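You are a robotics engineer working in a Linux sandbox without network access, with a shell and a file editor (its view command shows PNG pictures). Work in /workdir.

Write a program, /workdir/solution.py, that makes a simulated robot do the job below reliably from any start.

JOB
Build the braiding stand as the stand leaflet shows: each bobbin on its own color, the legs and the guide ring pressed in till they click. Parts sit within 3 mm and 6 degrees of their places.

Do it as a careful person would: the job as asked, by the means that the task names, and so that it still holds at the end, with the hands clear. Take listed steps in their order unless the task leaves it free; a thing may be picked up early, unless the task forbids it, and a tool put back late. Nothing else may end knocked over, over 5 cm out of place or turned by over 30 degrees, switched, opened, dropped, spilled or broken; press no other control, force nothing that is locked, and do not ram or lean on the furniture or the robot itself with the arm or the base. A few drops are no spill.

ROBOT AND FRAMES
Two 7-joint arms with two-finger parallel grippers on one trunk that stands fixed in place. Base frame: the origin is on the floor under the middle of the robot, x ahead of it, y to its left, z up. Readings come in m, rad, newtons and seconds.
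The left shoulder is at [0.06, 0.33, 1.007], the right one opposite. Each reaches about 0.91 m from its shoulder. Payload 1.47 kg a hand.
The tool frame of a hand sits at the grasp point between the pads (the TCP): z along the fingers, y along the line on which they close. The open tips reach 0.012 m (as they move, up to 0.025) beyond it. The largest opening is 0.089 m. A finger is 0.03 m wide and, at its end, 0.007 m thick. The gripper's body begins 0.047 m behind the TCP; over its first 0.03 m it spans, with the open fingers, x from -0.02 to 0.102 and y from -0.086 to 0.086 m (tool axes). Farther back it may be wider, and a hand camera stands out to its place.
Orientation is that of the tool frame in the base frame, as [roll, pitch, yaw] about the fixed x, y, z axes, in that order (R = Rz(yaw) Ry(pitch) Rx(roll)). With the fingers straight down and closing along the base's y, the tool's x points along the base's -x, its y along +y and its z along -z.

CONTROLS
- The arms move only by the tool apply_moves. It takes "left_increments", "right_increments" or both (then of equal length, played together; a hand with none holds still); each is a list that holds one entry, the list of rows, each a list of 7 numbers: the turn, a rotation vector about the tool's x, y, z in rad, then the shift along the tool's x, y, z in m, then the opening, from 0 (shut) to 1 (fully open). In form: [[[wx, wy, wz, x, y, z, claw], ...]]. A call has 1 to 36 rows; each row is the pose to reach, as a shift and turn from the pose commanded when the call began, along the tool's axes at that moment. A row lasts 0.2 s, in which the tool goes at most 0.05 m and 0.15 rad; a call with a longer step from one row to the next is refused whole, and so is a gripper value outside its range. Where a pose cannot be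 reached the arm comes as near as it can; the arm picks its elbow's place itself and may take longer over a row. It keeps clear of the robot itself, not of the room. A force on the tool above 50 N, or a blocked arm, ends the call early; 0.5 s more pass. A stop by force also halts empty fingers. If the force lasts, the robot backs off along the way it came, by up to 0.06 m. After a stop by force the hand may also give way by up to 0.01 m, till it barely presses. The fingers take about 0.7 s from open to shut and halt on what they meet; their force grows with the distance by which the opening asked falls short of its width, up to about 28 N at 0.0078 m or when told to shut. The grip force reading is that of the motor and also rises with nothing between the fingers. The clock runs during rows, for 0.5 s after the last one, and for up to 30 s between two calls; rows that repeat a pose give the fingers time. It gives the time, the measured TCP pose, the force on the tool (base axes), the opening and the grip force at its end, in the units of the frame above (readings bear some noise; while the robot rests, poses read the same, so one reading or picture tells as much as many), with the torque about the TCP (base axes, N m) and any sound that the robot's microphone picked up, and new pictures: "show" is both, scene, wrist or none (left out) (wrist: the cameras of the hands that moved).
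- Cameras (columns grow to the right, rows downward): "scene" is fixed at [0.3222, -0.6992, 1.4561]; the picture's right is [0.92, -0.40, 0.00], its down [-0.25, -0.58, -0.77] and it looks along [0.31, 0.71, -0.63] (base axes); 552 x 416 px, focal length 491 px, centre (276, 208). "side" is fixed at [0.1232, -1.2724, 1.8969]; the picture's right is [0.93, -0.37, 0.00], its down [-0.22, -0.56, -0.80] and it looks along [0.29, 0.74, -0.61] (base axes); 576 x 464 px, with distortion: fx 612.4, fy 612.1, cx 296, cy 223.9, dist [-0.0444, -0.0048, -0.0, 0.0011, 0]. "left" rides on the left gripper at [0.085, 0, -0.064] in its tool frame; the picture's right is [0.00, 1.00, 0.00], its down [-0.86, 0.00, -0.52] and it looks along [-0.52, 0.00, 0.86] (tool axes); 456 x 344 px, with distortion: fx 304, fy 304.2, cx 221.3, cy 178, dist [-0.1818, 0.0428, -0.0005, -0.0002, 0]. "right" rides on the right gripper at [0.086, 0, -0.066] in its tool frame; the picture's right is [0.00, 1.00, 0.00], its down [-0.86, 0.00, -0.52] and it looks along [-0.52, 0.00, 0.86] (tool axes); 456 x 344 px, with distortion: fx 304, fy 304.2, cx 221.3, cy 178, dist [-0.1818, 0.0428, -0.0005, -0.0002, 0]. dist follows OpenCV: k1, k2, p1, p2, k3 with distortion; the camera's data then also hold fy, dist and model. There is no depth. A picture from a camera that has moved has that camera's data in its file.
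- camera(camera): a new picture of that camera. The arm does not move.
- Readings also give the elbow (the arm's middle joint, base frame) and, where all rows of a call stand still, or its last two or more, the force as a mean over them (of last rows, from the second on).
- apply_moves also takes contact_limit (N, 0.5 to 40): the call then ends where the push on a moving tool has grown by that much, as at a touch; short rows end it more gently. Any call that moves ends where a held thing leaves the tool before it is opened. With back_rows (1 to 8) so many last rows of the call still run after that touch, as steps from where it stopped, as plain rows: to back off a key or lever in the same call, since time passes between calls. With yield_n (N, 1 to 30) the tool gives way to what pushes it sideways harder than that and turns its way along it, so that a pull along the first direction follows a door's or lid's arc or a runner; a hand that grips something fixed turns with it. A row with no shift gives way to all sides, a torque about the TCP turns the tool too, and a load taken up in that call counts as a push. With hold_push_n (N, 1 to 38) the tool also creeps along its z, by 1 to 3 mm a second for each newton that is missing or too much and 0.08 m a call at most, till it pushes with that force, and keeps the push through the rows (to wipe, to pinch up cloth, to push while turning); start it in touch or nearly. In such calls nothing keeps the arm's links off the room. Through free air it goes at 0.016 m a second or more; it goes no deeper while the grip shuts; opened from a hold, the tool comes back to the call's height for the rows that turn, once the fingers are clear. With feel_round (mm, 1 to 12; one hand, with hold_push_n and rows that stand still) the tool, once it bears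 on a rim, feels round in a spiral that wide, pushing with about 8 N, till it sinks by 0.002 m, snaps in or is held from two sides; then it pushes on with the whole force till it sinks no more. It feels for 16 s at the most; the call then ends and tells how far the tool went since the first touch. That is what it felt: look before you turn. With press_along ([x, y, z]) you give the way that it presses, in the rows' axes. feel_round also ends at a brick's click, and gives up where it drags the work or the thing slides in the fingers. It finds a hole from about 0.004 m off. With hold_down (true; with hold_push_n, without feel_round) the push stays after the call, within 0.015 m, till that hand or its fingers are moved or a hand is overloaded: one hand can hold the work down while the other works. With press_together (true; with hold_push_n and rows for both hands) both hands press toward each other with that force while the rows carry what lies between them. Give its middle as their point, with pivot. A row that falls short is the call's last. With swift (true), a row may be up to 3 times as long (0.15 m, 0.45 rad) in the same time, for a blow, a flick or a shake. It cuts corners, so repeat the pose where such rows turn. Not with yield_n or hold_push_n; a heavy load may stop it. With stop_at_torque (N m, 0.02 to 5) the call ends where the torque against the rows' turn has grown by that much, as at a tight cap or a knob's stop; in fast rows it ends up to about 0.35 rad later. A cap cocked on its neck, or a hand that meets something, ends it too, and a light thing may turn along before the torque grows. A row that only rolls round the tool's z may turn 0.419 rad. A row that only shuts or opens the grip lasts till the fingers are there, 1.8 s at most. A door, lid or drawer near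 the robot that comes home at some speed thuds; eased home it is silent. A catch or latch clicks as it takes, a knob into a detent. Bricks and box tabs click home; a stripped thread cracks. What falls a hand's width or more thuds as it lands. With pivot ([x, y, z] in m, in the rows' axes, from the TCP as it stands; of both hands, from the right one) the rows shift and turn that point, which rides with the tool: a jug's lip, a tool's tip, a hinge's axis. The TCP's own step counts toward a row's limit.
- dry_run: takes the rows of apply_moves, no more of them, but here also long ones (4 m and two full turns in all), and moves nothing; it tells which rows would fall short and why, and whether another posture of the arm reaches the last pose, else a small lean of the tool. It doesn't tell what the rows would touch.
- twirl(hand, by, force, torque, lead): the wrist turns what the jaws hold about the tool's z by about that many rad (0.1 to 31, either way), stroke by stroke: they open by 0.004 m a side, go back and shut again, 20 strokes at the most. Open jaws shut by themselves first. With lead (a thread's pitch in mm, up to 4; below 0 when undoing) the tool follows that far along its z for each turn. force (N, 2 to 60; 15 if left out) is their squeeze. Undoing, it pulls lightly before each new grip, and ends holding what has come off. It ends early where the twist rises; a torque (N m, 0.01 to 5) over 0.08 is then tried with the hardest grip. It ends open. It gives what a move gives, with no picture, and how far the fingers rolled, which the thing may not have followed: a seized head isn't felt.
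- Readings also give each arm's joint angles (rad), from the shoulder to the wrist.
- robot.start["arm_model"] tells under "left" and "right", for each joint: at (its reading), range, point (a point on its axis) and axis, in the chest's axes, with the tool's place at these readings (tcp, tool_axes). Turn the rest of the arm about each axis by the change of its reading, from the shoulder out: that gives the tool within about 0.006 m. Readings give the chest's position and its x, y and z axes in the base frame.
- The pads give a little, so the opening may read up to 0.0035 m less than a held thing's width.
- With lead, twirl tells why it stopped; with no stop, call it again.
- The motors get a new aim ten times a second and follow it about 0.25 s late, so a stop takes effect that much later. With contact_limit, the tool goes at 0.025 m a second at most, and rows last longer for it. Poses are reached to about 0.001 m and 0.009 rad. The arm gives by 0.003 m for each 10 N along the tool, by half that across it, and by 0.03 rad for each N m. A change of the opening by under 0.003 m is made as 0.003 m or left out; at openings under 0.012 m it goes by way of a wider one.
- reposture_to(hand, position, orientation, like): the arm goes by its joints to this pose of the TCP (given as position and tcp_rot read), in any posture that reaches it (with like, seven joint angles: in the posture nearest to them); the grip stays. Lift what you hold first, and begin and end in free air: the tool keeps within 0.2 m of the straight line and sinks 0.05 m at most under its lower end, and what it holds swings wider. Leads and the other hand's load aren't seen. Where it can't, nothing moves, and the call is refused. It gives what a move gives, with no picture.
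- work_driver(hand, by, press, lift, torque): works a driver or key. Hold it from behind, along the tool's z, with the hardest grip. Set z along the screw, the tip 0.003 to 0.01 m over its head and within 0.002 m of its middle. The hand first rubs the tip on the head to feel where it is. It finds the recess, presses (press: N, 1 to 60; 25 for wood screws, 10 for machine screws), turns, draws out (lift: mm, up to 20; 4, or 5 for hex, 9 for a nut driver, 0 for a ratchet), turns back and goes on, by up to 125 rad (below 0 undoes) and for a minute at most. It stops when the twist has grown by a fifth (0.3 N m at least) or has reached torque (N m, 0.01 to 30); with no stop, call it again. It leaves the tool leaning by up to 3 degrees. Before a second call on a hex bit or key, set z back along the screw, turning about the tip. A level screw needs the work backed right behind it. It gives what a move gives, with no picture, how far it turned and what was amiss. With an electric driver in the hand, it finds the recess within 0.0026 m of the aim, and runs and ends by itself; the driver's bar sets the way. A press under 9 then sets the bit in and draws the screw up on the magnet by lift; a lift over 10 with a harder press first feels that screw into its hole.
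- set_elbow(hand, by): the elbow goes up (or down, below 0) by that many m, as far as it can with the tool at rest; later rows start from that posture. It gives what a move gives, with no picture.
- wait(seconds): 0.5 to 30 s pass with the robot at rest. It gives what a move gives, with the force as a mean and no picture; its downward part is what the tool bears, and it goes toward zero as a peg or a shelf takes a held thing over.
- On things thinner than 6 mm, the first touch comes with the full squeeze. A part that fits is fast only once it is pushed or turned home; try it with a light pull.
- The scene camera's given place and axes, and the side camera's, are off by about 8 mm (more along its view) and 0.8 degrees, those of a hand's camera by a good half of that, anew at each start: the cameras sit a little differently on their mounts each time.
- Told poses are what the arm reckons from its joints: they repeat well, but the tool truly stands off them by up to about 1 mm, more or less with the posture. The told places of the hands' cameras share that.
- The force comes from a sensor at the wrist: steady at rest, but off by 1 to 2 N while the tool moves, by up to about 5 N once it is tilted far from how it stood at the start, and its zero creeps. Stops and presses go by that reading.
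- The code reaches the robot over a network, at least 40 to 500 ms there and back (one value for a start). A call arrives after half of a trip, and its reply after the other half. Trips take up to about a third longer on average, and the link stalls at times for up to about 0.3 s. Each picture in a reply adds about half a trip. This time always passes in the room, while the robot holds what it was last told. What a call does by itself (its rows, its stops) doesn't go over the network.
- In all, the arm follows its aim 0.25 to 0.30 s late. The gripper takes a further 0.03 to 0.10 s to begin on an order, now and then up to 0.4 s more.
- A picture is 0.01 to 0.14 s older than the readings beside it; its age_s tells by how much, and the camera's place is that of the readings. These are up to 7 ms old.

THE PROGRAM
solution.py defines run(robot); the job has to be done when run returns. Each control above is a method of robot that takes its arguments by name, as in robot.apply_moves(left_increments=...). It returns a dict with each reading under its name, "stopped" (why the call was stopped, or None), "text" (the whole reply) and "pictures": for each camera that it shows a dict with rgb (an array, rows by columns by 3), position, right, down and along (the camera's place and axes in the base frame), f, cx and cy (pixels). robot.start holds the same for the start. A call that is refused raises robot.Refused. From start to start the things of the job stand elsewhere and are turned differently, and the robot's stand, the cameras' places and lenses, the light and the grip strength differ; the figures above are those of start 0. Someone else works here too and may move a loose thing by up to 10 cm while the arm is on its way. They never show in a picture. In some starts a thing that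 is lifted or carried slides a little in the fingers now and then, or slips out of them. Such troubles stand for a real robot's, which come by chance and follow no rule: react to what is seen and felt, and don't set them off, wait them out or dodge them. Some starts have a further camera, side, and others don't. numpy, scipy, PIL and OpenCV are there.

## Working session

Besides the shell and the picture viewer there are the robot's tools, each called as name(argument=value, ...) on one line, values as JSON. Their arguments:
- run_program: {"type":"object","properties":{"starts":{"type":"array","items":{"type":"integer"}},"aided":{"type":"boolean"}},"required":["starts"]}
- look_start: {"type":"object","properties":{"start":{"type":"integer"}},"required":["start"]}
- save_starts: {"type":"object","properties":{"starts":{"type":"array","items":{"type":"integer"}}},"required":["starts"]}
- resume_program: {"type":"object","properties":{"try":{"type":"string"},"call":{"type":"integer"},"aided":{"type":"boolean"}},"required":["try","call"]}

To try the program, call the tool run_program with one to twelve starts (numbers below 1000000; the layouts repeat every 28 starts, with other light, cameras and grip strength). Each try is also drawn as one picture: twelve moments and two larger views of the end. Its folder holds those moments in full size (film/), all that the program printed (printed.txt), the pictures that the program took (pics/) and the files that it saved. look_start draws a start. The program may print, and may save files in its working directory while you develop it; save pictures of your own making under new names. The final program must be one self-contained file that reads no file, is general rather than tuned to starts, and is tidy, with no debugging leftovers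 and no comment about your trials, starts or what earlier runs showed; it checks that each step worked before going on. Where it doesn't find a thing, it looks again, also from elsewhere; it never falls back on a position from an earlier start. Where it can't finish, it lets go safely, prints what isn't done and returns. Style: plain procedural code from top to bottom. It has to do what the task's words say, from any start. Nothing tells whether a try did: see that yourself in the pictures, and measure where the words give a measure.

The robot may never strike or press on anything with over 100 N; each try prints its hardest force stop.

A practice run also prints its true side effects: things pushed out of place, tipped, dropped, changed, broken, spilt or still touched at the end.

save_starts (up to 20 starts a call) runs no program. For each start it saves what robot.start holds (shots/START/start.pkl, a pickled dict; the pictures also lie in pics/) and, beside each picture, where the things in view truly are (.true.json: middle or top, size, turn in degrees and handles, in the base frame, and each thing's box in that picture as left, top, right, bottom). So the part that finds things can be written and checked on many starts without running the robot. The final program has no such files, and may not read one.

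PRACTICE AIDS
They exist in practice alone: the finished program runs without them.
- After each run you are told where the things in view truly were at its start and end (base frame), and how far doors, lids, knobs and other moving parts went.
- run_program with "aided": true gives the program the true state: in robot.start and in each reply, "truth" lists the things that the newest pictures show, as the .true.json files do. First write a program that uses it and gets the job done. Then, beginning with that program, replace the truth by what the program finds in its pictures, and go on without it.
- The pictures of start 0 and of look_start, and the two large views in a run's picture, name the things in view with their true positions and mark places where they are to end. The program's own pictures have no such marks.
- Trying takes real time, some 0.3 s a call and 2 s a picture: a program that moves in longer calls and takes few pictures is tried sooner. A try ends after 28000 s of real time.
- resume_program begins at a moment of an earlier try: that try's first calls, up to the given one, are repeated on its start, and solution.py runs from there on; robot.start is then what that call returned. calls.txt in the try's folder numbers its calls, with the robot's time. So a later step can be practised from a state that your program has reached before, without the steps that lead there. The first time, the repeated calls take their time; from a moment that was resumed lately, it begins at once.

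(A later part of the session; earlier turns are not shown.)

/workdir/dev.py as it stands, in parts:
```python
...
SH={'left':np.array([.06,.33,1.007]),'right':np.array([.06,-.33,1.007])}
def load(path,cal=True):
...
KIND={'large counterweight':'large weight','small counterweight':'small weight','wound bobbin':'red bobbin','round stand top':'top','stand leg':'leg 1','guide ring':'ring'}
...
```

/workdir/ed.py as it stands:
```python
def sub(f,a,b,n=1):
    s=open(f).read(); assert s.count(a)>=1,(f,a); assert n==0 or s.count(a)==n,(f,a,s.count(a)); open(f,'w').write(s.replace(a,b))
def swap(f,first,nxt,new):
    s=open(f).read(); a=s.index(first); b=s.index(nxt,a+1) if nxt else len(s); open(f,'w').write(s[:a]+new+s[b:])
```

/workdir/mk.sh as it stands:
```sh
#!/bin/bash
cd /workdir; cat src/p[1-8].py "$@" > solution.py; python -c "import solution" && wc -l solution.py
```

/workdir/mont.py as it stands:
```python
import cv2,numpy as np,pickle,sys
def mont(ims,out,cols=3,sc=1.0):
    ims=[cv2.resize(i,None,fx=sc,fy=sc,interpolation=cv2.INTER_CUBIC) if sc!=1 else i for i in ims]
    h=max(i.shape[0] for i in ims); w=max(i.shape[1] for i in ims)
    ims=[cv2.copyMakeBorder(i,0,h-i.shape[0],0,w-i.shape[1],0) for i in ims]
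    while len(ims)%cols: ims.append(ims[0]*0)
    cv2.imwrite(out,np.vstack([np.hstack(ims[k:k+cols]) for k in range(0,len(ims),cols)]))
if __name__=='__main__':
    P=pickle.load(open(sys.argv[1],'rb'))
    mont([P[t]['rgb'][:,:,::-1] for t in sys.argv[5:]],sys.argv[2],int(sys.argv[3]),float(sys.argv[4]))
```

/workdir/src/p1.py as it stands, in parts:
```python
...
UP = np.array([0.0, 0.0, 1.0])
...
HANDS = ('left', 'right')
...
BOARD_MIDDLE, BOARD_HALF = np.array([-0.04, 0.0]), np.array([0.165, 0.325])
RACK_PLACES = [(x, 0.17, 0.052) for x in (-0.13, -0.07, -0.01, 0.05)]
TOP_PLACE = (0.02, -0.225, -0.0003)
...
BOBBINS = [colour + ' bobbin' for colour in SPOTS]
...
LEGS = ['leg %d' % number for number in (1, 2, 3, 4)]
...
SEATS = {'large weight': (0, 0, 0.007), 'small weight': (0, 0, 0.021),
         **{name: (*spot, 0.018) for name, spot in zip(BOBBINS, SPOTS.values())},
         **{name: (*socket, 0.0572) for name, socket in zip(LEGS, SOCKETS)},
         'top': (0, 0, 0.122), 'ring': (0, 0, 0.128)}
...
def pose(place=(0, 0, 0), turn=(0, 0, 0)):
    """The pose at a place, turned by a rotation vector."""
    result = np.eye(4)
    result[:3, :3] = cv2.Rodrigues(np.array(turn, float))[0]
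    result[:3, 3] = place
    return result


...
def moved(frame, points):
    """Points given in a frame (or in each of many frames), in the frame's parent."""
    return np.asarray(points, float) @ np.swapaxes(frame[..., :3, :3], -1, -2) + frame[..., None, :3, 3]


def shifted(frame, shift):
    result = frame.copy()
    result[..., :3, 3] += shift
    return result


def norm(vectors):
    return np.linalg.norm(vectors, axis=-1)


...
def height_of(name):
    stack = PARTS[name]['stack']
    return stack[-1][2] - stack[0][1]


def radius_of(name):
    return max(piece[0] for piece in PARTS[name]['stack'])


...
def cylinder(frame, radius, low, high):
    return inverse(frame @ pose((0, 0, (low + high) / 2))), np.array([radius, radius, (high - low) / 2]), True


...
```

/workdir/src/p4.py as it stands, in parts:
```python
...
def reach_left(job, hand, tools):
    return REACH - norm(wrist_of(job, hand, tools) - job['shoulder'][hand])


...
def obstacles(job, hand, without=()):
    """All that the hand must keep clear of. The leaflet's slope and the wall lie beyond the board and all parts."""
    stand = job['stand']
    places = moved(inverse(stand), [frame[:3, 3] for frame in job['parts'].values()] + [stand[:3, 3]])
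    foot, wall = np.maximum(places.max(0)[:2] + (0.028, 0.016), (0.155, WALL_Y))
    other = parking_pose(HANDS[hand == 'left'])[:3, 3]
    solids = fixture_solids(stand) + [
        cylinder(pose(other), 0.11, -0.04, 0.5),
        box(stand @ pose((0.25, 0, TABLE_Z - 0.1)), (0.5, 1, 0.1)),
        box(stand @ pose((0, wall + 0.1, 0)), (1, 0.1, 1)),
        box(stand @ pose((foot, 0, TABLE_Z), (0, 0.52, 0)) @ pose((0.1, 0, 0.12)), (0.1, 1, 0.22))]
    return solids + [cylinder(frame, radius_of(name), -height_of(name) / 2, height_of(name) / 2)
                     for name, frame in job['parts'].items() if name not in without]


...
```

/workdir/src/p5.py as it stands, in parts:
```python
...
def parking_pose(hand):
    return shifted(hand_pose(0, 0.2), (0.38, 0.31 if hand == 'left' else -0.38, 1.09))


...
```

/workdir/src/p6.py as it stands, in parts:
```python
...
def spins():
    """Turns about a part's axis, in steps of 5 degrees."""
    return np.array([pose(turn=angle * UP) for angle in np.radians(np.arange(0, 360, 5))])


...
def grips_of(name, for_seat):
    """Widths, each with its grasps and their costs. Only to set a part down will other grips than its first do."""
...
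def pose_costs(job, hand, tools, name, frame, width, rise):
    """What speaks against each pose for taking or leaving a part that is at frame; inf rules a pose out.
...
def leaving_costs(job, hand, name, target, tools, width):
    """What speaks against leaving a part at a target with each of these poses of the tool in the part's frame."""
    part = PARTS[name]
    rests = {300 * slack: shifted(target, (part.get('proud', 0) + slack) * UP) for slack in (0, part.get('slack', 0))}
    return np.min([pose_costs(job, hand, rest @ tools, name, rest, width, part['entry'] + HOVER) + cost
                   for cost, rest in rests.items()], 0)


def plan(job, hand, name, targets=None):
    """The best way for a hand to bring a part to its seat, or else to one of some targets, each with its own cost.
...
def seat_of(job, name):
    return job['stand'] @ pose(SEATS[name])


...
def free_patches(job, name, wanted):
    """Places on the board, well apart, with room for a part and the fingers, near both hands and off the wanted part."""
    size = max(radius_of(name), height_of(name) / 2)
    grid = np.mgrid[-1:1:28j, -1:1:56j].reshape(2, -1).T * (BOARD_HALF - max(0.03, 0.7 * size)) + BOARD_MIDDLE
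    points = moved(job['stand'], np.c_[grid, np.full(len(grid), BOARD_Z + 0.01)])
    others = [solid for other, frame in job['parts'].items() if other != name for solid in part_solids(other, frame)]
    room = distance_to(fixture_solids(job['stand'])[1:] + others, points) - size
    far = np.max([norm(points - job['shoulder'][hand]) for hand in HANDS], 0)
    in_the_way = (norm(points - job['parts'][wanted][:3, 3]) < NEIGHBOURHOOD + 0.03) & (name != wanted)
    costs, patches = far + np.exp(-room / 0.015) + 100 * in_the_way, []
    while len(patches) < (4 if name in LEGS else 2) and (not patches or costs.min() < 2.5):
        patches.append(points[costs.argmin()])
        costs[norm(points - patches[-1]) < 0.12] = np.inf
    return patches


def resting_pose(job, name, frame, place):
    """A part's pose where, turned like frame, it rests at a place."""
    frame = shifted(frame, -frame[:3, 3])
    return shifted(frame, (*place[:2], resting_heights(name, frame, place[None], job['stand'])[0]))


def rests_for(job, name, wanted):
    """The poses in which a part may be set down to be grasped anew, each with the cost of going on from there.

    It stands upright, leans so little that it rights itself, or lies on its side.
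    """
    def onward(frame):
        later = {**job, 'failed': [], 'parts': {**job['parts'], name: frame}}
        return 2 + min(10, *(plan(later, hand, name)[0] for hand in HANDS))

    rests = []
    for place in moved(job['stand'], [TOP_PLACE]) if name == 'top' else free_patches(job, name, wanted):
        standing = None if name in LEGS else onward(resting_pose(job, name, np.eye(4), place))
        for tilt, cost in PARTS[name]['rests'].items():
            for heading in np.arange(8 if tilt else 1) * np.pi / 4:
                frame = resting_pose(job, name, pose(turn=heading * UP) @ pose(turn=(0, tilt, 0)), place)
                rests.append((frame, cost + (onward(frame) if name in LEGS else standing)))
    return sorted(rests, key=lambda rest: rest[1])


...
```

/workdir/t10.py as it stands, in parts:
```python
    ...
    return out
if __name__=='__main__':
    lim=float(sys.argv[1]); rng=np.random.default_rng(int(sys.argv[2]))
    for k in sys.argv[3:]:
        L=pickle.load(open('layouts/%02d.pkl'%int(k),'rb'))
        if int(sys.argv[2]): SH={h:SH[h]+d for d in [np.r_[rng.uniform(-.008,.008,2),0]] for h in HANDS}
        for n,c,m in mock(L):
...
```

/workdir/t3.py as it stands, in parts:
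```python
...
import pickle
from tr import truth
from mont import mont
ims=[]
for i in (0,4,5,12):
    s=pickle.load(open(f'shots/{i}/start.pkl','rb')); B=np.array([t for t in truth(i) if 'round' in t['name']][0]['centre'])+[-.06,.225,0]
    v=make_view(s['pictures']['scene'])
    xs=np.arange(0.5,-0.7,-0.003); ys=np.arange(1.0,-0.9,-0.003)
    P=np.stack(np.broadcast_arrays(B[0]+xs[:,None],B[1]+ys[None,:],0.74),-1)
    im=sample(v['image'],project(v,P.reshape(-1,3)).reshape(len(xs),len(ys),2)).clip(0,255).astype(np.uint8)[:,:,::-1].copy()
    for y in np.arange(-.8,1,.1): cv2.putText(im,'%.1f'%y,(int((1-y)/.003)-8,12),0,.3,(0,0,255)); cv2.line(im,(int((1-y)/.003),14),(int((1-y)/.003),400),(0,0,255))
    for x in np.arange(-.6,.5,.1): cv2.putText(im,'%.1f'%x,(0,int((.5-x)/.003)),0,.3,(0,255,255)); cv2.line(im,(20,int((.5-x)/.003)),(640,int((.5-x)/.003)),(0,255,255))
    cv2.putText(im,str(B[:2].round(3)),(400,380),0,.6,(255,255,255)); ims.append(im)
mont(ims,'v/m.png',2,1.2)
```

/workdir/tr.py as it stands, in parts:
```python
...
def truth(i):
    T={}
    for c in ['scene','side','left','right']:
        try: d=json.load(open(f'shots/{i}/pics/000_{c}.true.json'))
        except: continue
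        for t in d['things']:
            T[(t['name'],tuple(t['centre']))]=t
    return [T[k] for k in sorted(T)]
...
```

```bash
cd /workdir && grep -A6 'CHOOSE top' runs/020_start227/log.txt | cut -c1-170 | head -12; grep -B3 'CHOOSE top' runs/020_start227/log.txt | cut -c1-170; cat > t12.py <<'EOF'
from dev import *
L=pickle.load(open('layouts/03.pkl','rb'))
job={'shoulder':SH,'parts':dict(L['parts']),'stand':L['stand'],'done':[],'failed':[],'aim':{h:parking_pose(h) for h in HANDS}}
for n in SEATS:
    if n not in('top','ring'): job['parts'][n]=seat_of(job,n)
(w,g,c),=grips_of('top',True); tools=spins()[:,None]@g
for h in HANDS:
    f=job['parts']['top']; s=seat_of(job,'top')
    a=pose_costs(job,h,f@tools,'top',f,w,.03); b=leaving_costs(job,h,'top',s,tools,w)
    print(h,plan(job,h,'top')[0],a.min(),b.min(),np.isfinite(a).sum(),np.isfinite(b).sum(),reach_left(job,h,f@tools).max(),reach_left(job,h,shifted(s@tools,0.0245*UP)).max())
    print(np.flatnonzero(np.isfinite(a).any(1)),np.flatnonzero(np.isfinite(b).any(1)))
EOF
python t12.py
```

```text
 645.2 CHOOSE top right ('relay', array([ 0.5659, -0.1348,  0.7558]), 0.0) 0.2s
 651.1   plan right 0.95 pick tilt 0 [0.  1.1 1.2] place tilt 0 [-0.   0.7 -0.7] grasp [ -0.  -43.3  17.5] 0.1s
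 661.0   judge look_again top 0.91 [ 0.4 -0.7 -0.2]
 661.0   look [ 0.7606 -0.1601  0.7697] 0.2 truth round stand top err [ 0.6 -0.1 -0.3] tilt 0 0.6s
 661.0   plan right 0.92 pick tilt 0 [0.  1.  1.4] place tilt 0 [-0.   0.7 -0.5] grasp [  0.  -43.3  17.5] 0.1s
 669.1     feel_to r [ 0.7215 -0.1786  0.7865] lag [ 0.1 -0.1 -0.7] F [-0.3  0.7  0.5] op 0.068   
 671.1     set_fingers r [ 0.7215 -0.1785  0.787 ] lag [ 0.1  0.  -0. ] F [-0.3  0.4  0.6] op 0.0532   
--
 761.4 CHOOSE top left seat 0.1s
 761.4   plan left 1.83 pick tilt 0 [-0.   1.   0.8] place tilt 0 [0.  1.4 1.5] grasp [  0.  -43.3  19. ] 0.0s
 778.9   judge look_again top 0.87 [-0.1 -0.3  0.2]
 778.9   look [ 0.5665 -0.1358  0.7554] 0.0 truth round stand top err [ 0.5 -1.8  1.4] tilt 0 0.5s
 645.2   plan right none
 645.2   plan left none
 645.2   plan right 1.14 pick tilt 0 [0.  1.1 1.2] place tilt 0 [-0.   0.7 -0.7] grasp [  0.  -43.3  19. ] 0.1s
 645.2 CHOOSE top right ('relay', array([ 0.5659, -0.1348,  0.7558]), 0.0) 0.2s
--
 761.4 STOCK 12s [0.7412 0.0636 0.7727] [0.7408 0.0651 0.7708] {'top': ([0.567, -0.135, 0.755], 0.3), 'ring': ([0.527, -0.28, 0.755], 12.7)}
 761.4   plan left 1.83 pick tilt 0 [-0.   1.   0.8] place tilt 0 [0.  1.4 1.5] grasp [  0.  -43.3  19. ] 0.0s
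 761.4   plan right none
 761.4 CHOOSE top left seat 0.1s
left inf inf 0.1957049169006832 0 911 -0.08111278266945443 0.023947120117567833
[] [ 0  1  2  3  4  5  6  7  8  9 10 11 12 13 14 15 16 17 18 19 20 21 22 23 24 25 26 27 36 37 38 39 40 41 42 43 44 45 46 47 48 49 50 51 52 53 54 55 56 57 58 59 60 61 62 63
 64 65 66 67 68 69 70 71]
right inf 0.053382896601260096 inf 1701 0 0.05306788342608504 -0.030980884629039807
[ 0  1  2  3  4  5  6  7  8  9 10 11 12 13 14 15 16 17 24 25 26 27 28 29 30 31 32 33 34 35 36 37 38 39 40 41 42 43 44 45 46 47 48 49 50 51 52 53 54 55 56 57 58 59 60 61
 62 63 64 65 66 67 68 69 70 71] []
```

```bash
cd /workdir && cat > e1.py <<'EOF'
from ed import *
sub('src/p6.py',"""    for place in moved(job['stand'], [TOP_PLACE]) if name == 'top' else free_patches(job, name, wanted):
""","""    for place in free_patches(job, name, wanted) + [*moved(job['stand'], [TOP_PLACE])] * (name == 'top'):
""")
sub('src/p4.py',"cylinder(pose(other), 0.11, -0.04, 0.5)","cylinder(pose(other), 0.11, -0.4, 0.5)")
sub('t10.py',"""        L=pickle.load(open('layouts/%02d.pkl'%int(k),'rb'))
""","""        L=layout(int(k),rng)
""")
sub('t10.py',"if __name__==","""from tr import truth
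def layout(i,rng):
    T=truth(i); b=np.array([t for t in T if 'top' in t['name']][0]['centre'])+[-.06,.225,0]
    stand=pose((b[0]+.04,b[1],.7708)); P={n:stand@pose(p) for n,p in zip(LEGS+['top'],RACK_PLACES+[TOP_PLACE])}; C=list(rng.permutation(BOBBINS))
    for t in T:
        n=KIND.get(t['name'])
        if n in(None,'top','leg 1'): continue
        if n=='red bobbin': n=str(C.pop())
        d=(np.array(t['centre'])-b)[:2]; e=np.abs(d)-BOARD_HALF; k=e.argmax(); h=np.arctan2(*(np.eye(2)[k]*np.sign(d[k]))[::-1])
        if t['tilt']>80: h=rng.uniform(0,6.3)
        P[n]=pose(t['centre'],h*UP)@pose(turn=(0,np.radians(t['tilt']),0))
    return dict(stand=stand,parts=P)
if __name__==""")
EOF
python e1.py; (timeout 570 python t10.py 4 1 $(seq 0 13) > o1.txt 2>&1 & timeout 570 python t10.py 4 2 $(seq 14 27) > o2.txt 2>&1; wait); cat o1.txt o2.txt
```

```text
0 green bobbin  4.51 l seat pick 50 place 50 g[-7.  0. 24.]  1s
2 red bobbin    4.68 l seat pick 30 place 60 g[-7.  0. 24.] !!!! no free way for the left hand 1s
3 top           5.11 r RELAY top 0 pick  0 place  0 g[ -0. -43.  19.]  3s
10 green bobbin  6.01 l RELAY green bobbin 14 pick 28 place 56 g[-0. -0. 24.]  9s
15 red bobbin    2.95 l seat pick 40 place 40 g[-7. -0. 20.] !!wrist [ 1.63 -0.25  0.05  0.26] 1s
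15 green bobbin  0.39 l seat pick  0 place  0 g[ 0.  0. 17.] !!wrist [ 1.78  0.01  0.24 -0.01] 4s
15 top           12.54 r RELAY top 0 pick  0 place  0 g[  0. -43.  10.]  4s
15 top           12.54 r RELAY top 0 pick  0 place  0 g[  0. -43.  10.]  4s
15 top           12.54 r RELAY top 0 pick  0 place  0 g[  0. -43.  10.]  4s
15 top           12.54 r RELAY top 0 pick  0 place  0 g[  0. -43.  10.]  4s
15 top           12.54 r RELAY top 0 pick  0 place  0 g[  0. -43.  10.]  4s
16 red bobbin    5.11 l RELAY red bobbin 14 pick 20 place 56 g[ 0.  0. 20.]  11s
19 top           12.55 r RELAY top 0 pick  0 place  0 g[  0. -43.  10.]  4s
19 top           12.55 r RELAY top 0 pick  0 place  0 g[  0. -43.  10.]  4s
19 top           12.55 r RELAY top 0 pick  0 place  0 g[  0. -43.  10.]  4s
19 top           12.55 r RELAY top 0 pick  0 place  0 g[  0. -43.  10.]  4s
19 top           12.55 r RELAY top 0 pick  0 place  0 g[  0. -43.  10.]  4s
22 blue bobbin   5.22 l RELAY blue bobbin 29 pick 19 place 53 g[ 0.  0. 20.]  10s
```

```bash
cd /workdir && cat > t12.py <<'EOF'
from t10 import *
rng=np.random.default_rng(0)
for k in (15,19,11,25,3):
  L=layout(k,rng)
  job={'shoulder':{h:SH[h]+(-.008,.008*0,0) for h in HANDS},'parts':dict(L['parts']),'stand':L['stand'],'done':[],'failed':[],'aim':{h:parking_pose(h) for h in HANDS}}
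  for n in SEATS:
    if n not in('top','ring'): job['parts'][n]=seat_of(job,n)
  (w,g,c),=grips_of('top',True); tools=spins()[:,None]@g; s=seat_of(job,'top')
  print(k,'ring',job['parts']['ring'][:3,3],[(round(plan(job,h,'top')[0],2),reach_left(job,h,shifted(s@tools,0.0255*UP)).max().round(3)) for h in HANDS])
  for p in free_patches(job,'top','top'):
    f=resting_pose(job,'top',np.eye(4),p); later={**job,'parts':{**job['parts'],'top':f}}
    print('   ',f[:3,3],[round(plan(later,h,'top')[0],2) for h in HANDS],[round(plan(job,h,'top',[(f,0)])[0],2) for h in HANDS])
EOF
python t12.py | sed 's/np.float64//g'
```

```text
15 ring [ 0.559 -0.14   0.758] [(inf, (0.06)), ((1.45), (0.003))]
    [0.534 0.341 0.754] [(1.11), inf] [inf, inf]
    [0.654 0.341 0.754] [(1.1), inf] [inf, inf]
19 ring [ 0.594 -0.187  0.758] [(inf, (0.06)), ((1.45), (0.003))]
    [0.534 0.341 0.754] [(1.11), inf] [inf, inf]
    [0.654 0.341 0.754] [(1.1), inf] [inf, inf]
11 ring [ 0.541 -0.275  0.755] [(inf, (0.06)), ((1.45), (0.003))]
    [ 0.534 -0.131  0.754] [(1.13), inf] [inf, (1.01)]
    [0.534 0.341 0.754] [(1.11), inf] [inf, inf]
25 ring [ 0.569 -0.166  0.758] [(inf, (0.06)), ((1.45), (0.003))]
    [0.534 0.341 0.754] [(1.11), inf] [inf, inf]
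    [0.654 0.341 0.754] [(1.1), inf] [inf, inf]
3 ring [ 0.526 -0.278  0.754] [(inf, (0.016)), (inf, (-0.039))]
    [ 0.584 -0.141  0.754] [(1.8), inf] [inf, (1.18)]
    [0.584 0.341 0.754] [(1.79), inf] [inf, inf]
```

```bash
cd /workdir && cat > e1.py <<'EOF'
from ed import *
sub('src/p6.py',"""    size = max(radius_of(name), height_of(name) / 2)
    grid = np.mgrid[-1:1:28j, -1:1:56j].reshape(2, -1).T * (BOARD_HALF - max(0.03, 0.7 * size)) + BOARD_MIDDLE
""","""    size, count = max(radius_of(name), height_of(name) / 2), 8 if name == 'top' else 4 if name in LEGS else 2
    grid = np.mgrid[-1:1:28j, -1:1:56j].reshape(2, -1).T * (BOARD_HALF - 0.03) + BOARD_MIDDLE
""")
sub('src/p6.py',"""    while len(patches) < (4 if name in LEGS else 2) and (not patches or costs.min() < 2.5):
        patches.append(points[costs.argmin()])
        costs[norm(points - patches[-1]) < 0.12] = np.inf
""","""    while len(patches) < count and (not patches or costs.min() < 1.4):
        patches.append(points[costs.argmin()])
        costs[norm(points - patches[-1]) < 0.4 / count] = np.inf
""")
EOF
python e1.py; python t12.py | sed 's/np.float64//g' | grep -v 'inf, inf\]$'; python - <<'EOF'
import pickle,glob,numpy as np
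P=[]
for f in glob.glob('shots/*/start.pkl'):
    s=pickle.load(open(f,'rb')); P.append(np.r_[s['chest position'],np.add(s['chest position'],s['arm_model']['right']['point'][0])])
P=np.array(P); print(len(P),P.min(0).round(4),P.max(0).round(4))
EOF
grep -h -m1 STOCK runs/02*/log.txt | cut -c1-75
```

```text
15 ring [ 0.559 -0.14   0.758] [(inf, (0.06)), ((1.45), (0.003))]
    [0.515 0.049 0.754] [(1.08), inf] [inf, (1.02)]
    [0.515 0.103 0.754] [(1.09), inf] [inf, (1.04)]
19 ring [ 0.594 -0.187  0.758] [(inf, (0.06)), ((1.45), (0.003))]
    [ 0.515 -0.091  0.754] [(1.1), inf] [inf, (1.01)]
    [0.515 0.049 0.754] [(1.08), inf] [inf, (1.02)]
11 ring [ 0.541 -0.275  0.755] [(inf, (0.06)), ((1.45), (0.003))]
    [ 0.515 -0.133  0.754] [(1.12), inf] [inf, (1.01)]
    [ 0.565 -0.155  0.754] [(1.18), inf] [inf, (1.01)]
    [ 0.515 -0.08   0.754] [(1.1), inf] [inf, (1.01)]
    [0.515 0.049 0.754] [(1.08), inf] [inf, (1.02)]
25 ring [ 0.569 -0.166  0.758] [(inf, (0.06)), ((1.45), (0.003))]
    [0.515 0.049 0.754] [(1.08), inf] [inf, (1.02)]
    [ 0.515 -0.069  0.754] [(1.1), inf] [inf, (1.02)]
3 ring [ 0.526 -0.278  0.754] [(inf, (0.016)), (inf, (-0.039))]
    [ 0.565 -0.133  0.754] [(1.79), inf] [inf, (1.18)]
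    [ 0.605 -0.166  0.754] [(1.92), inf] [inf, (1.18)]
    [ 0.565 -0.08   0.754] [(1.78), inf] [inf, (1.18)]
    [0.565 0.049 0.754] [(1.76), inf] [inf, (1.19)]
48 [-3.0000e-04 -2.0000e-04  1.0068e+00  5.9700e-02 -3.3020e-01  1.0068e+00] [ 3.0000e-04  2.0000e-04  1.0072e+00  6.0300e-02 -3.2980e-01  1.0072e+00]
  81.0 STOCK 34s [0.7407 0.0637 0.7722] [0.7403 0.0653 0.7706] {'leg 1': ([
  72.9 STOCK 31s [0.6899 0.0654 0.7715] [0.6904 0.0645 0.7706] {'leg 1': ([
  70.1 STOCK 40s [ 0.6897 -0.0854  0.7723] [ 0.6904 -0.0851  0.7706] {'leg 
  76.2 STOCK 37s [0.6395 0.064  0.772 ] [0.6403 0.065  0.7721] {'leg 1': ([
  64.0 STOCK 35s [0.6908 0.0653 0.7727] [0.6904 0.066  0.7694] {'leg 1': ([
  77.7 STOCK 38s [ 0.6401 -0.0344  0.7716] [ 0.6398 -0.0354  0.7697] {'leg 
  63.6 STOCK 37s [0.6891 0.013  0.7707] [0.6894 0.0149 0.7699] {'leg 1': ([
  71.5 STOCK 45s [0.6402 0.0655 0.7713] [0.6397 0.0651 0.7696] {'leg 1': ([
  70.8 STOCK 38s [0.6903 0.0157 0.771 ] [0.6897 0.0146 0.7686] {'leg 1': ([
  81.9 STOCK 39s [0.6899 0.0144 0.7734] [0.6901 0.0143 0.7698] {'leg 1': ([
  68.9 STOCK 30s [0.6896 0.0653 0.771 ] [0.6906 0.0646 0.7693] {'leg 1': ([
  71.8 STOCK 37s [ 0.6899 -0.086   0.7709] [ 0.6906 -0.0856  0.7692] {'leg 
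  70.6 STOCK 44s [0.6393 0.0655 0.7721] [0.6399 0.0649 0.7714] {'leg 1': ([
  77.4 STOCK 38s [0.6392 0.0151 0.7725] [0.6394 0.0155 0.7701] {'leg 1': ([
  77.4 STOCK 32s [0.6899 0.0658 0.7711] [0.6905 0.0639 0.7703] {'leg 1': ([
  63.1 STOCK 44s [0.64   0.0176 0.7708] [0.6403 0.0137 0.7704] {'leg 1': ([
  69.7 STOCK 39s [0.6409 0.0137 0.7717] [0.6397 0.0139 0.7704] {'leg 1': ([
  69.2 STOCK 43s [0.6873 0.0143 0.772 ] [0.6897 0.0153 0.7708] {'leg 1': ([
  63.8 STOCK 40s [0.6408 0.0149 0.7719] [0.64   0.0141 0.7703] {'leg 1': ([
  64.6 STOCK 49s [ 0.5884 -0.085   0.769 ] [ 0.5903 -0.0852  0.7701] {'leg 
  67.6 STOCK 34s [0.6414 0.0656 0.7722] [0.6406 0.0643 0.7708] {'leg 1': ([
  76.7 STOCK 37s [0.6898 0.0139 0.7712] [0.689  0.015  0.7694] {'leg 1': ([
  64.5 STOCK 50s [ 0.6917 -0.0352  0.7721] [ 0.691  -0.0349  0.7713] {'leg 
```

```bash
cd /workdir && ./mk.sh src/dev_rec.py
```

```text
1667 solution.py
```

run_program(starts=[280,282,283,284,286,288,290,294,295,296,302,307], aided=true)

```text
start 280: the program ran to its end; ended at 647 s after 417 calls; force stops 0; side effects: none; picture: runs/023_start280/film.png
truly, at the start (base frame, m): large counterweight middle [0.556, -0.073, 0.755], turned -117.0 degrees; small counterweight middle [0.499, -0.291, 0.755], turned -81.0 degrees; wound bobbin middle [0.831, 0.271, 0.758], turned -146.0 degrees; wound bobbin middle [0.493, 0.225, 0.766], turned 153.0 degrees; wound bobbin middle [0.65, 0.323, 0.766], turned 125.0 degrees; wound bobbin middle [0.805, 0.164, 0.766], turned -99.0 degrees; round stand top middle [0.71, -0.21, 0.77], turned -90.0 degrees; stand leg middle [0.56, 0.185, 0.823], turned -90.0 degrees; stand leg middle [0.62, 0.185, 0.823], turned -90.0 degrees; stand leg middle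 [0.68, 0.185, 0.823], turned -90.0 degrees; stand leg middle [0.74, 0.185, 0.823], turned -90.0 degrees; guide ring middle [0.746, -0.338, 0.75], turned 68.0 degrees; stand parts board middle [0.65, 0.015, 0.753], turned -90.0 degrees
truly, at the end (base frame, m): large counterweight middle [0.69, 0.015, 0.778], turned -128.0 degrees; small counterweight middle [0.69, 0.015, 0.792], turned 19.0 degrees; wound bobbin middle [0.69, -0.051, 0.789], turned 169.0 degrees; wound bobbin middle [0.757, 0.015, 0.789], turned 77.0 degrees; wound bobbin middle [0.624, 0.015, 0.789], turned 85.0 degrees; wound bobbin middle [0.69, 0.081, 0.789], turned -124.0 degrees; round stand top middle [0.689, 0.015, 0.893], turned 0.0 degrees; stand leg middle [0.726, -0.021, 0.828], turned -64.0 degrees; stand leg middle [0.726, 0.051, 0.828], turned -101.0 degrees; stand leg middle [0.654, -0.021, 0.828], turned -107.0 degrees; stand leg middle [0.654, 0.051, 0.828], turned -100.0 degrees; guide ring middle [0.689, 0.015, 0.899], turned 45.0 degrees

start 282: the program ran to its end; ended at 644 s after 424 calls; force stops 0; side effects: none; picture: runs/023_start282/film.png
truly, at the start (base frame, m): large counterweight middle [0.505, -0.199, 0.755], turned 28.0 degrees; small counterweight middle [0.621, -0.462, 0.747], turned 69.0 degrees; wound bobbin middle [0.73, 0.179, 0.766], turned -135.0 degrees; wound bobbin middle [0.635, 0.235, 0.766], turned -158.0 degrees; wound bobbin middle [0.496, -0.074, 0.766], turned 128.0 degrees; wound bobbin middle [0.707, 0.273, 0.755], turned -180.0 degrees; round stand top middle [0.71, -0.31, 0.77], turned -90.0 degrees; stand leg middle [0.56, 0.085, 0.823], turned -90.0 degrees; stand leg middle [0.62, 0.085, 0.823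], turned -90.0 degrees; stand leg middle [0.68, 0.085, 0.823], turned -90.0 degrees; stand leg middle [0.74, 0.085, 0.823], turned -90.0 degrees; guide ring middle [0.487, -0.36, 0.758], turned 90.0 degrees; stand parts board middle [0.65, -0.085, 0.753], turned -90.0 degrees; stand base middle [0.69, -0.085, 0.776], turned -90.0 degrees
truly, at the end (base frame, m): large counterweight middle [0.69, -0.085, 0.778], turned 3.0 degrees; small counterweight middle [0.691, -0.085, 0.792], turned 89.0 degrees; wound bobbin middle [0.691, -0.151, 0.789], turned -125.0 degrees; wound bobbin middle [0.757, -0.085, 0.789], turned 142.0 degrees; wound bobbin middle [0.625, -0.085, 0.789], turned 139.0 degrees; wound bobbin middle [0.691, -0.019, 0.789], turned 126.0 degrees; round stand top middle [0.691, -0.085, 0.893], turned 0.0 degrees; stand leg middle [0.726, -0.121, 0.828], turned -100.0 degrees; stand leg middle [0.726, -0.049, 0.828], turned -100.0 degrees; stand leg middle [0.654, -0.121, 0.828], turned -80.0 degrees; stand leg middle [0.654, -0.049, 0.828], turned -105.0 degrees; guide ring middle [0.691, -0.085, 0.899], turned 33.0 degrees

start 283: the program ran to its end; ended at 901 s after 464 calls; force stops 0; side effects: none; picture: runs/023_start283/film.png
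truly, at the start (base frame, m): large counterweight middle [0.576, -0.036, 0.755], turned -94.0 degrees; small counterweight middle [0.652, -0.208, 0.755], turned -174.0 degrees; wound bobbin middle [0.635, 0.304, 0.766], turned 71.0 degrees; wound bobbin middle [0.693, 0.425, 0.755], turned -7.0 degrees; wound bobbin middle [0.563, 0.381, 0.766], turned -32.0 degrees; wound bobbin middle [0.723, 0.294, 0.766], turned -40.0 degrees; round stand top middle [0.76, -0.16, 0.77], turned -90.0 degrees; stand leg middle [0.61, 0.235, 0.823], turned -90.0 degrees; stand leg middle [0.67, 0.235, 0.823], turned -90.0 degrees; stand leg middle [0.73, 0.235, 0.823], turned -90.0 degrees; stand leg middle [0.79, 0.235, 0.823], turned -90.0 degrees; guide ring middle [0.526, -0.278, 0.754], turned 8.0 degrees; stand parts board middle [0.7, 0.065, 0.753], turned -90.0 degrees; stand base middle [0.74, 0.065, 0.776], turned -90.0 degrees
truly, at the end (base frame, m): large counterweight middle [0.741, 0.065, 0.778], turned -99.0 degrees; small counterweight middle [0.74, 0.065, 0.792], turned -105.0 degrees; wound bobbin middle [0.741, -0.001, 0.789], turned 136.0 degrees; wound bobbin middle [0.807, 0.064, 0.789], turned -108.0 degrees; wound bobbin middle [0.674, 0.065, 0.789], turned -16.0 degrees; wound bobbin middle [0.741, 0.13, 0.789], turned 90.0 degrees; round stand top middle [0.74, 0.064, 0.893], turned 0.0 degrees; stand leg middle [0.776, 0.029, 0.828], turned -147.0 degrees; stand leg middle [0.776, 0.101, 0.828], turned -74.0 degrees; stand leg middle [0.704, 0.029, 0.828], turned -104.0 degrees; stand leg middle [0.704, 0.101, 0.828], turned -99.0 degrees; guide ring middle [0.74, 0.064, 0.899], turned 132.0 degrees

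start 284: the program ran to its end; ended at 618 s after 405 calls; force stops 0; side effects: none; picture: runs/023_start284/film.png
truly, at the start (base frame, m): large counterweight middle [0.378, -0.178, 0.753], turned -79.0 degrees; small counterweight middle [0.597, -0.407, 0.755], turned -177.0 degrees; wound bobbin middle [0.386, -0.096, 0.766], turned -42.0 degrees; wound bobbin middle [0.547, 0.141, 0.766], turned -73.0 degrees; wound bobbin middle [0.659, 0.258, 0.761], turned 12.0 degrees; wound bobbin middle [0.393, 0.045, 0.766], turned 5.0 degrees; round stand top middle [0.61, -0.31, 0.77], turned -90.0 degrees; stand leg middle [0.46, 0.085, 0.823], turned -90.0 degrees; stand leg middle [0.52, 0.085, 0.823], turned -90.0 degrees; stand leg middle [0.58, 0.085, 0.823], turned -90.0 degrees; stand leg middle [0.64, 0.085, 0.823], turned -90.0 degrees; guide ring middle [0.397, -0.42, 0.755], turned -23.0 degrees; stand base middle [0.59, -0.085, 0.776], turned -90.0 degrees; stand parts board middle [0.55, -0.085, 0.753], turned -90.0 degrees
truly, at the end (base frame, m): large counterweight middle [0.589, -0.086, 0.778], turned -127.0 degrees; small counterweight middle [0.59, -0.086, 0.792], turned -58.0 degrees; wound bobbin middle [0.59, -0.153, 0.789], turned -51.0 degrees; wound bobbin middle [0.655, -0.086, 0.789], turned 67.0 degrees; wound bobbin middle [0.523, -0.086, 0.789], turned -32.0 degrees; wound bobbin middle [0.59, -0.02, 0.789], turned 49.0 degrees; round stand top middle [0.589, -0.086, 0.893], turned -90.0 degrees; stand leg middle [0.626, -0.122, 0.828], turned -95.0 degrees; stand leg middle [0.626, -0.05, 0.828], turned -90.0 degrees; stand leg middle [0.554, -0.122, 0.828], turned -100.0 degrees; stand leg middle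 [0.554, -0.05, 0.828], turned -117.0 degrees; guide ring middle [0.589, -0.086, 0.899], turned 16.0 degrees

start 286: the program ran to its end; ended at 659 s after 383 calls; force stops 0; side effects: none; picture: runs/023_start286/film.png
truly, at the start (base frame, m): large counterweight middle [0.393, 0.116, 0.755], turned 3.0 degrees; small counterweight middle [0.38, -0.208, 0.753], turned 130.0 degrees; wound bobbin middle [0.589, 0.306, 0.766], turned -70.0 degrees; wound bobbin middle [0.402, 0.319, 0.766], turned 146.0 degrees; wound bobbin middle [0.703, 0.304, 0.766], turned -20.0 degrees; wound bobbin middle [0.748, 0.378, 0.755], turned -90.0 degrees; round stand top middle [0.61, -0.16, 0.77], turned -90.0 degrees; stand leg middle [0.46, 0.235, 0.823], turned -90.0 degrees; stand leg middle [0.52, 0.235, 0.823], turned -90.0 degrees; stand leg middle [0.58, 0.235, 0.823], turned -90.0 degrees; stand leg middle [0.64, 0.235, 0.823], turned -90.0 degrees; guide ring middle [0.473, -0.236, 0.758], turned 169.0 degrees; stand parts board middle [0.55, 0.065, 0.753], turned -90.0 degrees; stand base middle [0.59, 0.065, 0.776], turned -90.0 degrees
truly, at the end (base frame, m): large counterweight middle [0.59, 0.065, 0.778], turned -2.0 degrees; small counterweight middle [0.589, 0.065, 0.792], turned 66.0 degrees; wound bobbin middle [0.589, -0.001, 0.789], turned 147.0 degrees; wound bobbin middle [0.655, 0.065, 0.789], turned 121.0 degrees; wound bobbin middle [0.523, 0.065, 0.789], turned 26.0 degrees; wound bobbin middle [0.589, 0.131, 0.789], turned 39.0 degrees; round stand top middle [0.589, 0.064, 0.893], turned -90.0 degrees; stand leg middle [0.625, 0.029, 0.828], turned -82.0 degrees; stand leg middle [0.625, 0.101, 0.828], turned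 -96.0 degrees; stand leg middle [0.553, 0.029, 0.828], turned -110.0 degrees; stand leg middle [0.553, 0.101, 0.828], turned -95.0 degrees; guide ring middle [0.589, 0.064, 0.899], turned -163.0 degrees

start 288: the program ran to its end; ended at 811 s after 466 calls; force stops 0; side effects: none; picture: runs/023_start288/film.png
truly, at the start (base frame, m): large counterweight middle [0.469, -0.131, 0.751], turned 21.0 degrees; small counterweight middle [0.6, -0.343, 0.755], turned 175.0 degrees; wound bobbin middle [0.766, 0.133, 0.766], turned 153.0 degrees; wound bobbin middle [0.76, 0.213, 0.766], turned 122.0 degrees; wound bobbin middle [0.51, 0.274, 0.755], turned 179.0 degrees; wound bobbin middle [0.668, 0.153, 0.766], turned 18.0 degrees; round stand top middle [0.71, -0.31, 0.77], turned -90.0 degrees; stand leg middle [0.56, 0.085, 0.823], turned -90.0 degrees; stand leg middle [0.62, 0.085, 0.823], turned -90.0 degrees; stand leg middle [0.68, 0.085, 0.823], turned -90.0 degrees; stand leg middle [0.74, 0.085, 0.823], turned -90.0 degrees; guide ring middle [0.481, -0.356, 0.757], turned 170.0 degrees; stand base middle [0.69, -0.085, 0.776], turned -90.0 degrees; stand parts board middle [0.65, -0.085, 0.753], turned -90.0 degrees
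truly, at the end (base frame, m): large counterweight middle [0.689, -0.085, 0.778], turned -62.0 degrees; small counterweight middle [0.689, -0.086, 0.792], turned -157.0 degrees; wound bobbin middle [0.689, -0.152, 0.789], turned 173.0 degrees; wound bobbin middle [0.755, -0.086, 0.789], turned 71.0 degrees; wound bobbin middle [0.624, -0.085, 0.789], turned 8.0 degrees; wound bobbin middle [0.689, -0.02, 0.789], turned 161.0 degrees; round stand top middle [0.691, -0.085, 0.893], turned -90.0 degrees; stand leg middle [0.726, -0.122, 0.828], turned -104.0 degrees; stand leg middle [0.726, -0.05, 0.828], turned -100.0 degrees; stand leg middle [0.654, -0.121, 0.828], turned -128.0 degrees; stand leg middle [0.654, -0.049, 0.828], turned -105.0 degrees; guide ring middle [0.691, -0.085, 0.899], turned 72.0 degrees

start 290: the program ran to its end; ended at 633 s after 361 calls; force stops 0; side effects: none; picture: runs/023_start290/film.png
truly, at the start (base frame, m): large counterweight middle [0.493, -0.033, 0.755], turned 30.0 degrees; small counterweight middle [0.479, -0.259, 0.752], turned 81.0 degrees; wound bobbin middle [0.469, 0.163, 0.761], turned -167.0 degrees; wound bobbin middle [0.645, 0.279, 0.766], turned 19.0 degrees; wound bobbin middle [0.582, 0.19, 0.766], turned -21.0 degrees; wound bobbin middle [0.856, 0.208, 0.755], turned 95.0 degrees; round stand top middle [0.71, -0.26, 0.77], turned -90.0 degrees; stand leg middle [0.56, 0.135, 0.823], turned -90.0 degrees; stand leg middle [0.62, 0.135, 0.823], turned -90.0 degrees; stand leg middle [0.68, 0.135, 0.823], turned -90.0 degrees; stand leg middle [0.74, 0.135, 0.823], turned -90.0 degrees; guide ring middle [0.555, -0.257, 0.758], turned -90.0 degrees; stand parts board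 middle [0.65, -0.035, 0.753], turned -90.0 degrees; stand base middle [0.69, -0.035, 0.776], turned -90.0 degrees
truly, at the end (base frame, m): large counterweight middle [0.691, -0.035, 0.778], turned -2.0 degrees; small counterweight middle [0.69, -0.035, 0.792], turned -11.0 degrees; wound bobbin middle [0.69, -0.102, 0.789], turned 155.0 degrees; wound bobbin middle [0.756, -0.035, 0.789], turned -57.0 degrees; wound bobbin middle [0.625, -0.036, 0.789], turned 144.0 degrees; wound bobbin middle [0.69, 0.031, 0.789], turned 9.0 degrees; round stand top middle [0.69, -0.036, 0.893], turned 0.0 degrees; stand leg middle [0.726, -0.071, 0.828], turned -100.0 degrees; stand leg middle [0.726, 0.001, 0.828], turned -130.0 degrees; stand leg middle [0.654, -0.071, 0.828], turned -105.0 degrees; stand leg middle [0.654, 0.001, 0.828], turned -105.0 degrees; guide ring middle [0.69, -0.036, 0.899], turned -137.0 degrees

start 294: the program ran to its end; ended at 666 s after 388 calls; force stops 0; side effects: none; picture: runs/023_start294/film.png
truly, at the start (base frame, m): large counterweight middle [0.424, 0.048, 0.752], turned 83.0 degrees; small counterweight middle [0.723, -0.378, 0.755], turned -83.0 degrees; wound bobbin middle [0.538, 0.138, 0.766], turned 167.0 degrees; wound bobbin middle [0.611, 0.042, 0.766], turned -168.0 degrees; wound bobbin middle [0.598, 0.258, 0.761], turned 66.0 degrees; wound bobbin middle [0.799, 0.219, 0.755], turned -93.0 degrees; round stand top middle [0.66, -0.31, 0.77], turned -90.0 degrees; stand leg middle [0.51, 0.085, 0.823], turned -90.0 degrees; stand leg middle [0.57, 0.085, 0.823], turned -90.0 degrees; stand leg middle [0.63, 0.085, 0.823], turned -90.0 degrees; stand leg middle [0.69, 0.085, 0.823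], turned -90.0 degrees; guide ring middle [0.546, -0.353, 0.758], turned 10.0 degrees; stand parts board middle [0.6, -0.085, 0.753], turned -90.0 degrees; stand base middle [0.64, -0.085, 0.776], turned -90.0 degrees
truly, at the end (base frame, m): large counterweight middle [0.64, -0.085, 0.778], turned -56.0 degrees; small counterweight middle [0.64, -0.085, 0.792], turned -9.0 degrees; wound bobbin middle [0.64, -0.151, 0.789], turned -154.0 degrees; wound bobbin middle [0.706, -0.085, 0.789], turned -165.0 degrees; wound bobbin middle [0.573, -0.084, 0.789], turned -45.0 degrees; wound bobbin middle [0.64, -0.018, 0.789], turned 22.0 degrees; round stand top middle [0.639, -0.085, 0.893], turned -90.0 degrees; stand leg middle [0.676, -0.121, 0.828], turned -99.0 degrees; stand leg middle [0.676, -0.049, 0.828], turned -100.0 degrees; stand leg middle [0.604, -0.121, 0.828], turned -104.0 degrees; stand leg middle [0.604, -0.049, 0.828], turned -114.0 degrees; guide ring middle [0.639, -0.085, 0.899], turned 41.0 degrees

start 295: the program ran to its end; ended at 645 s after 360 calls; force stops 0; side effects: none; picture: runs/023_start295/film.png
truly, at the start (base frame, m): large counterweight middle [0.489, -0.057, 0.755], turned 179.0 degrees; small counterweight middle [0.478, -0.14, 0.752], turned 18.0 degrees; wound bobbin middle [0.8, 0.207, 0.766], turned -171.0 degrees; wound bobbin middle [0.566, 0.339, 0.766], turned 93.0 degrees; wound bobbin middle [0.708, 0.381, 0.766], turned 95.0 degrees; wound bobbin middle [0.467, 0.31, 0.761], turned 168.0 degrees; round stand top middle [0.71, -0.16, 0.77], turned -90.0 degrees; stand leg middle [0.56, 0.235, 0.823], turned -90.0 degrees; stand leg middle [0.62, 0.235, 0.823], turned -90.0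 degrees; stand leg middle [0.68, 0.235, 0.823], turned -90.0 degrees; stand leg middle [0.74, 0.235, 0.823], turned -90.0 degrees; guide ring middle [0.559, -0.14, 0.758], turned 19.0 degrees; stand parts board middle [0.65, 0.065, 0.753], turned -90.0 degrees
truly, at the end (base frame, m): large counterweight middle [0.691, 0.064, 0.778], turned -176.0 degrees; small counterweight middle [0.69, 0.064, 0.792], turned -109.0 degrees; wound bobbin middle [0.69, -0.002, 0.789], turned 140.0 degrees; wound bobbin middle [0.756, 0.065, 0.789], turned 133.0 degrees; wound bobbin middle [0.625, 0.065, 0.789], turned 104.0 degrees; wound bobbin middle [0.69, 0.132, 0.789], turned 54.0 degrees; round stand top middle [0.689, 0.065, 0.893], turned -90.0 degrees; stand leg middle [0.726, 0.029, 0.828], turned -145.0 degrees; stand leg middle [0.726, 0.101, 0.828], turned -96.0 degrees; stand leg middle [0.654, 0.029, 0.828], turned -104.0 degrees; stand leg middle [0.654, 0.101, 0.828], turned -100.0 degrees; guide ring middle [0.689, 0.065, 0.899], turned 21.0 degrees

start 296: the program ran to its end; ended at 827 s after 517 calls; force stops 0; side effects: none; picture: runs/023_start296/film.png
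truly, at the start (base frame, m): large counterweight middle [0.455, 0.118, 0.755], turned -31.0 degrees; small counterweight middle [0.565, -0.276, 0.755], turned -135.0 degrees; wound bobbin middle [0.743, 0.193, 0.766], turned -58.0 degrees; wound bobbin middle [0.799, 0.124, 0.755], turned 87.0 degrees; wound bobbin middle [0.582, 0.176, 0.766], turned -169.0 degrees; wound bobbin middle [0.588, 0.235, 0.766], turned -53.0 degrees; round stand top middle [0.66, -0.26, 0.77], turned -90.0 degrees; stand leg middle [0.51, 0.135, 0.823], turned -90.0 degrees; stand leg middle [0.57, 0.135, 0.823], turned -90.0 degrees; stand leg middle [0.63, 0.135, 0.823], turned -90.0 degrees; stand leg middle [0.69, 0.135, 0.823], turned -90.0 degrees; guide ring middle [0.514, -0.388, 0.75], turned -178.0 degrees; stand base middle [0.64, -0.035, 0.776], turned -90.0 degrees; stand parts board middle [0.6, -0.035, 0.753], turned -90.0 degrees
truly, at the end (base frame, m): large counterweight middle [0.64, -0.034, 0.778], turned -53.0 degrees; small counterweight middle [0.641, -0.035, 0.792], turned -120.0 degrees; wound bobbin middle [0.641, -0.102, 0.789], turned -33.0 degrees; wound bobbin middle [0.707, -0.035, 0.789], turned 139.0 degrees; wound bobbin middle [0.574, -0.036, 0.789], turned -5.0 degrees; wound bobbin middle [0.64, 0.03, 0.789], turned -144.0 degrees; round stand top middle [0.64, -0.036, 0.893], turned -90.0 degrees; stand leg middle [0.676, -0.071, 0.828], turned -99.0 degrees; stand leg middle [0.676, 0.001, 0.828], turned -106.0 degrees; stand leg middle [0.604, -0.071, 0.828], turned -105.0 degrees; stand leg middle [0.604, 0.001, 0.828], turned -94.0 degrees; guide ring middle [0.64, -0.036, 0.899], turned -76.0 degrees

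start 302: the program ran to its end; ended at 1086 s after 693 calls; force stops 0; side effects: none; picture: runs/023_start302/film.png
truly, at the start (base frame, m): large counterweight middle [0.485, -0.063, 0.755], turned 96.0 degrees; small counterweight middle [0.607, -0.33, 0.747], turned -37.0 degrees; wound bobbin middle [0.583, 0.432, 0.755], turned 3.0 degrees; wound bobbin middle [0.474, 0.307, 0.766], turned -106.0 degrees; wound bobbin middle [0.788, 0.196, 0.761], turned -101.0 degrees; wound bobbin middle [0.522, 0.405, 0.758], turned 10.0 degrees; round stand top middle [0.66, -0.16, 0.77], turned -90.0 degrees; stand leg middle [0.51, 0.235, 0.823], turned -90.0 degrees; stand leg middle [0.57, 0.235, 0.823], turned -90.0 degrees; stand leg middle [0.63, 0.235, 0.823], turned -90.0 degrees; stand leg middle [0.69, 0.235, 0.823], turned -90.0 degrees; guide ring middle [0.454, -0.15, 0.758], turned 171.0 degrees; stand parts board middle [0.6, 0.065, 0.753], turned -90.0 degrees; stand base middle [0.64, 0.065, 0.776], turned -90.0 degrees
truly, at the end (base frame, m): large counterweight middle [0.641, 0.064, 0.778], turned 96.0 degrees; small counterweight middle [0.641, 0.065, 0.792], turned -3.0 degrees; wound bobbin middle [0.64, -0.001, 0.789], turned -59.0 degrees; wound bobbin middle [0.707, 0.064, 0.789], turned 64.0 degrees; wound bobbin middle [0.574, 0.064, 0.789], turned -100.0 degrees; wound bobbin middle [0.641, 0.13, 0.789], turned 30.0 degrees; round stand top middle [0.639, 0.065, 0.893], turned 0.0 degrees; stand leg middle [0.676, 0.029, 0.828], turned -78.0 degrees; stand leg middle [0.676, 0.101, 0.828], turned -103.0 degrees; stand leg middle [0.604, 0.029, 0.828], turned -105.0 degrees; stand leg middle [0.604, 0.101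, 0.828], turned -95.0 degrees; guide ring middle [0.639, 0.065, 0.899], turned 171.0 degrees
yellow bobbin: stopped (left hand): the held thing left the tool; the commanded pose is now the measured one
blue bobbin: stopped in row 5 (left hand): the held thing left the tool; the commanded pose is now the measured one
blue bobbin: stopped (left hand): the held thing left the tool; the commanded pose is now the measured one

start 307: the program ran to its end; ended at 729 s after 429 calls; force stops 0; side effects: none; picture: runs/023_start307/film.png
truly, at the start (base frame, m): large counterweight middle [0.468, -0.012, 0.755], turned 54.0 degrees; small counterweight middle [0.514, -0.306, 0.755], turned 14.0 degrees; wound bobbin middle [0.678, 0.288, 0.766], turned -115.0 degrees; wound bobbin middle [0.724, 0.233, 0.766], turned -96.0 degrees; wound bobbin middle [0.456, 0.177, 0.766], turned 109.0 degrees; wound bobbin middle [0.476, 0.122, 0.766], turned -33.0 degrees; round stand top middle [0.66, -0.21, 0.77], turned -90.0 degrees; stand leg middle [0.51, 0.185, 0.823], turned -90.0 degrees; stand leg middle [0.57, 0.185, 0.823], turned -90.0 degrees; stand leg middle [0.63, 0.185, 0.823], turned -90.0 degrees; stand leg middle [0.69, 0.185, 0.823], turned -90.0 degrees; guide ring middle [0.436, -0.188, 0.758], turned 12.0 degrees; stand parts board middle [0.6, 0.015, 0.753], turned -90.0 degrees; stand base middle [0.64, 0.015, 0.776], turned -90.0 degrees
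truly, at the end (base frame, m): large counterweight middle [0.641, 0.015, 0.778], turned 43.0 degrees; small counterweight middle [0.641, 0.016, 0.792], turned 44.0 degrees; wound bobbin middle [0.641, -0.051, 0.789], turned -162.0 degrees; wound bobbin middle [0.707, 0.015, 0.789], turned -42.0 degrees; wound bobbin middle [0.575, 0.015, 0.789], turned -64.0 degrees; wound bobbin middle [0.64, 0.08, 0.789], turned -53.0 degrees; round stand top middle [0.641, 0.015, 0.893], turned 0.0 degrees; stand leg middle [0.676, -0.021, 0.828], turned -88.0 degrees; stand leg middle [0.676, 0.051, 0.828], turned -100.0 degrees; stand leg middle [0.604, -0.021, 0.828], turned -105.0 degrees; stand leg middle [0.604, 0.051, 0.828], turned -101.0 degrees; guide ring middle [0.641, 0.015, 0.899], turned -54.0 degrees
```

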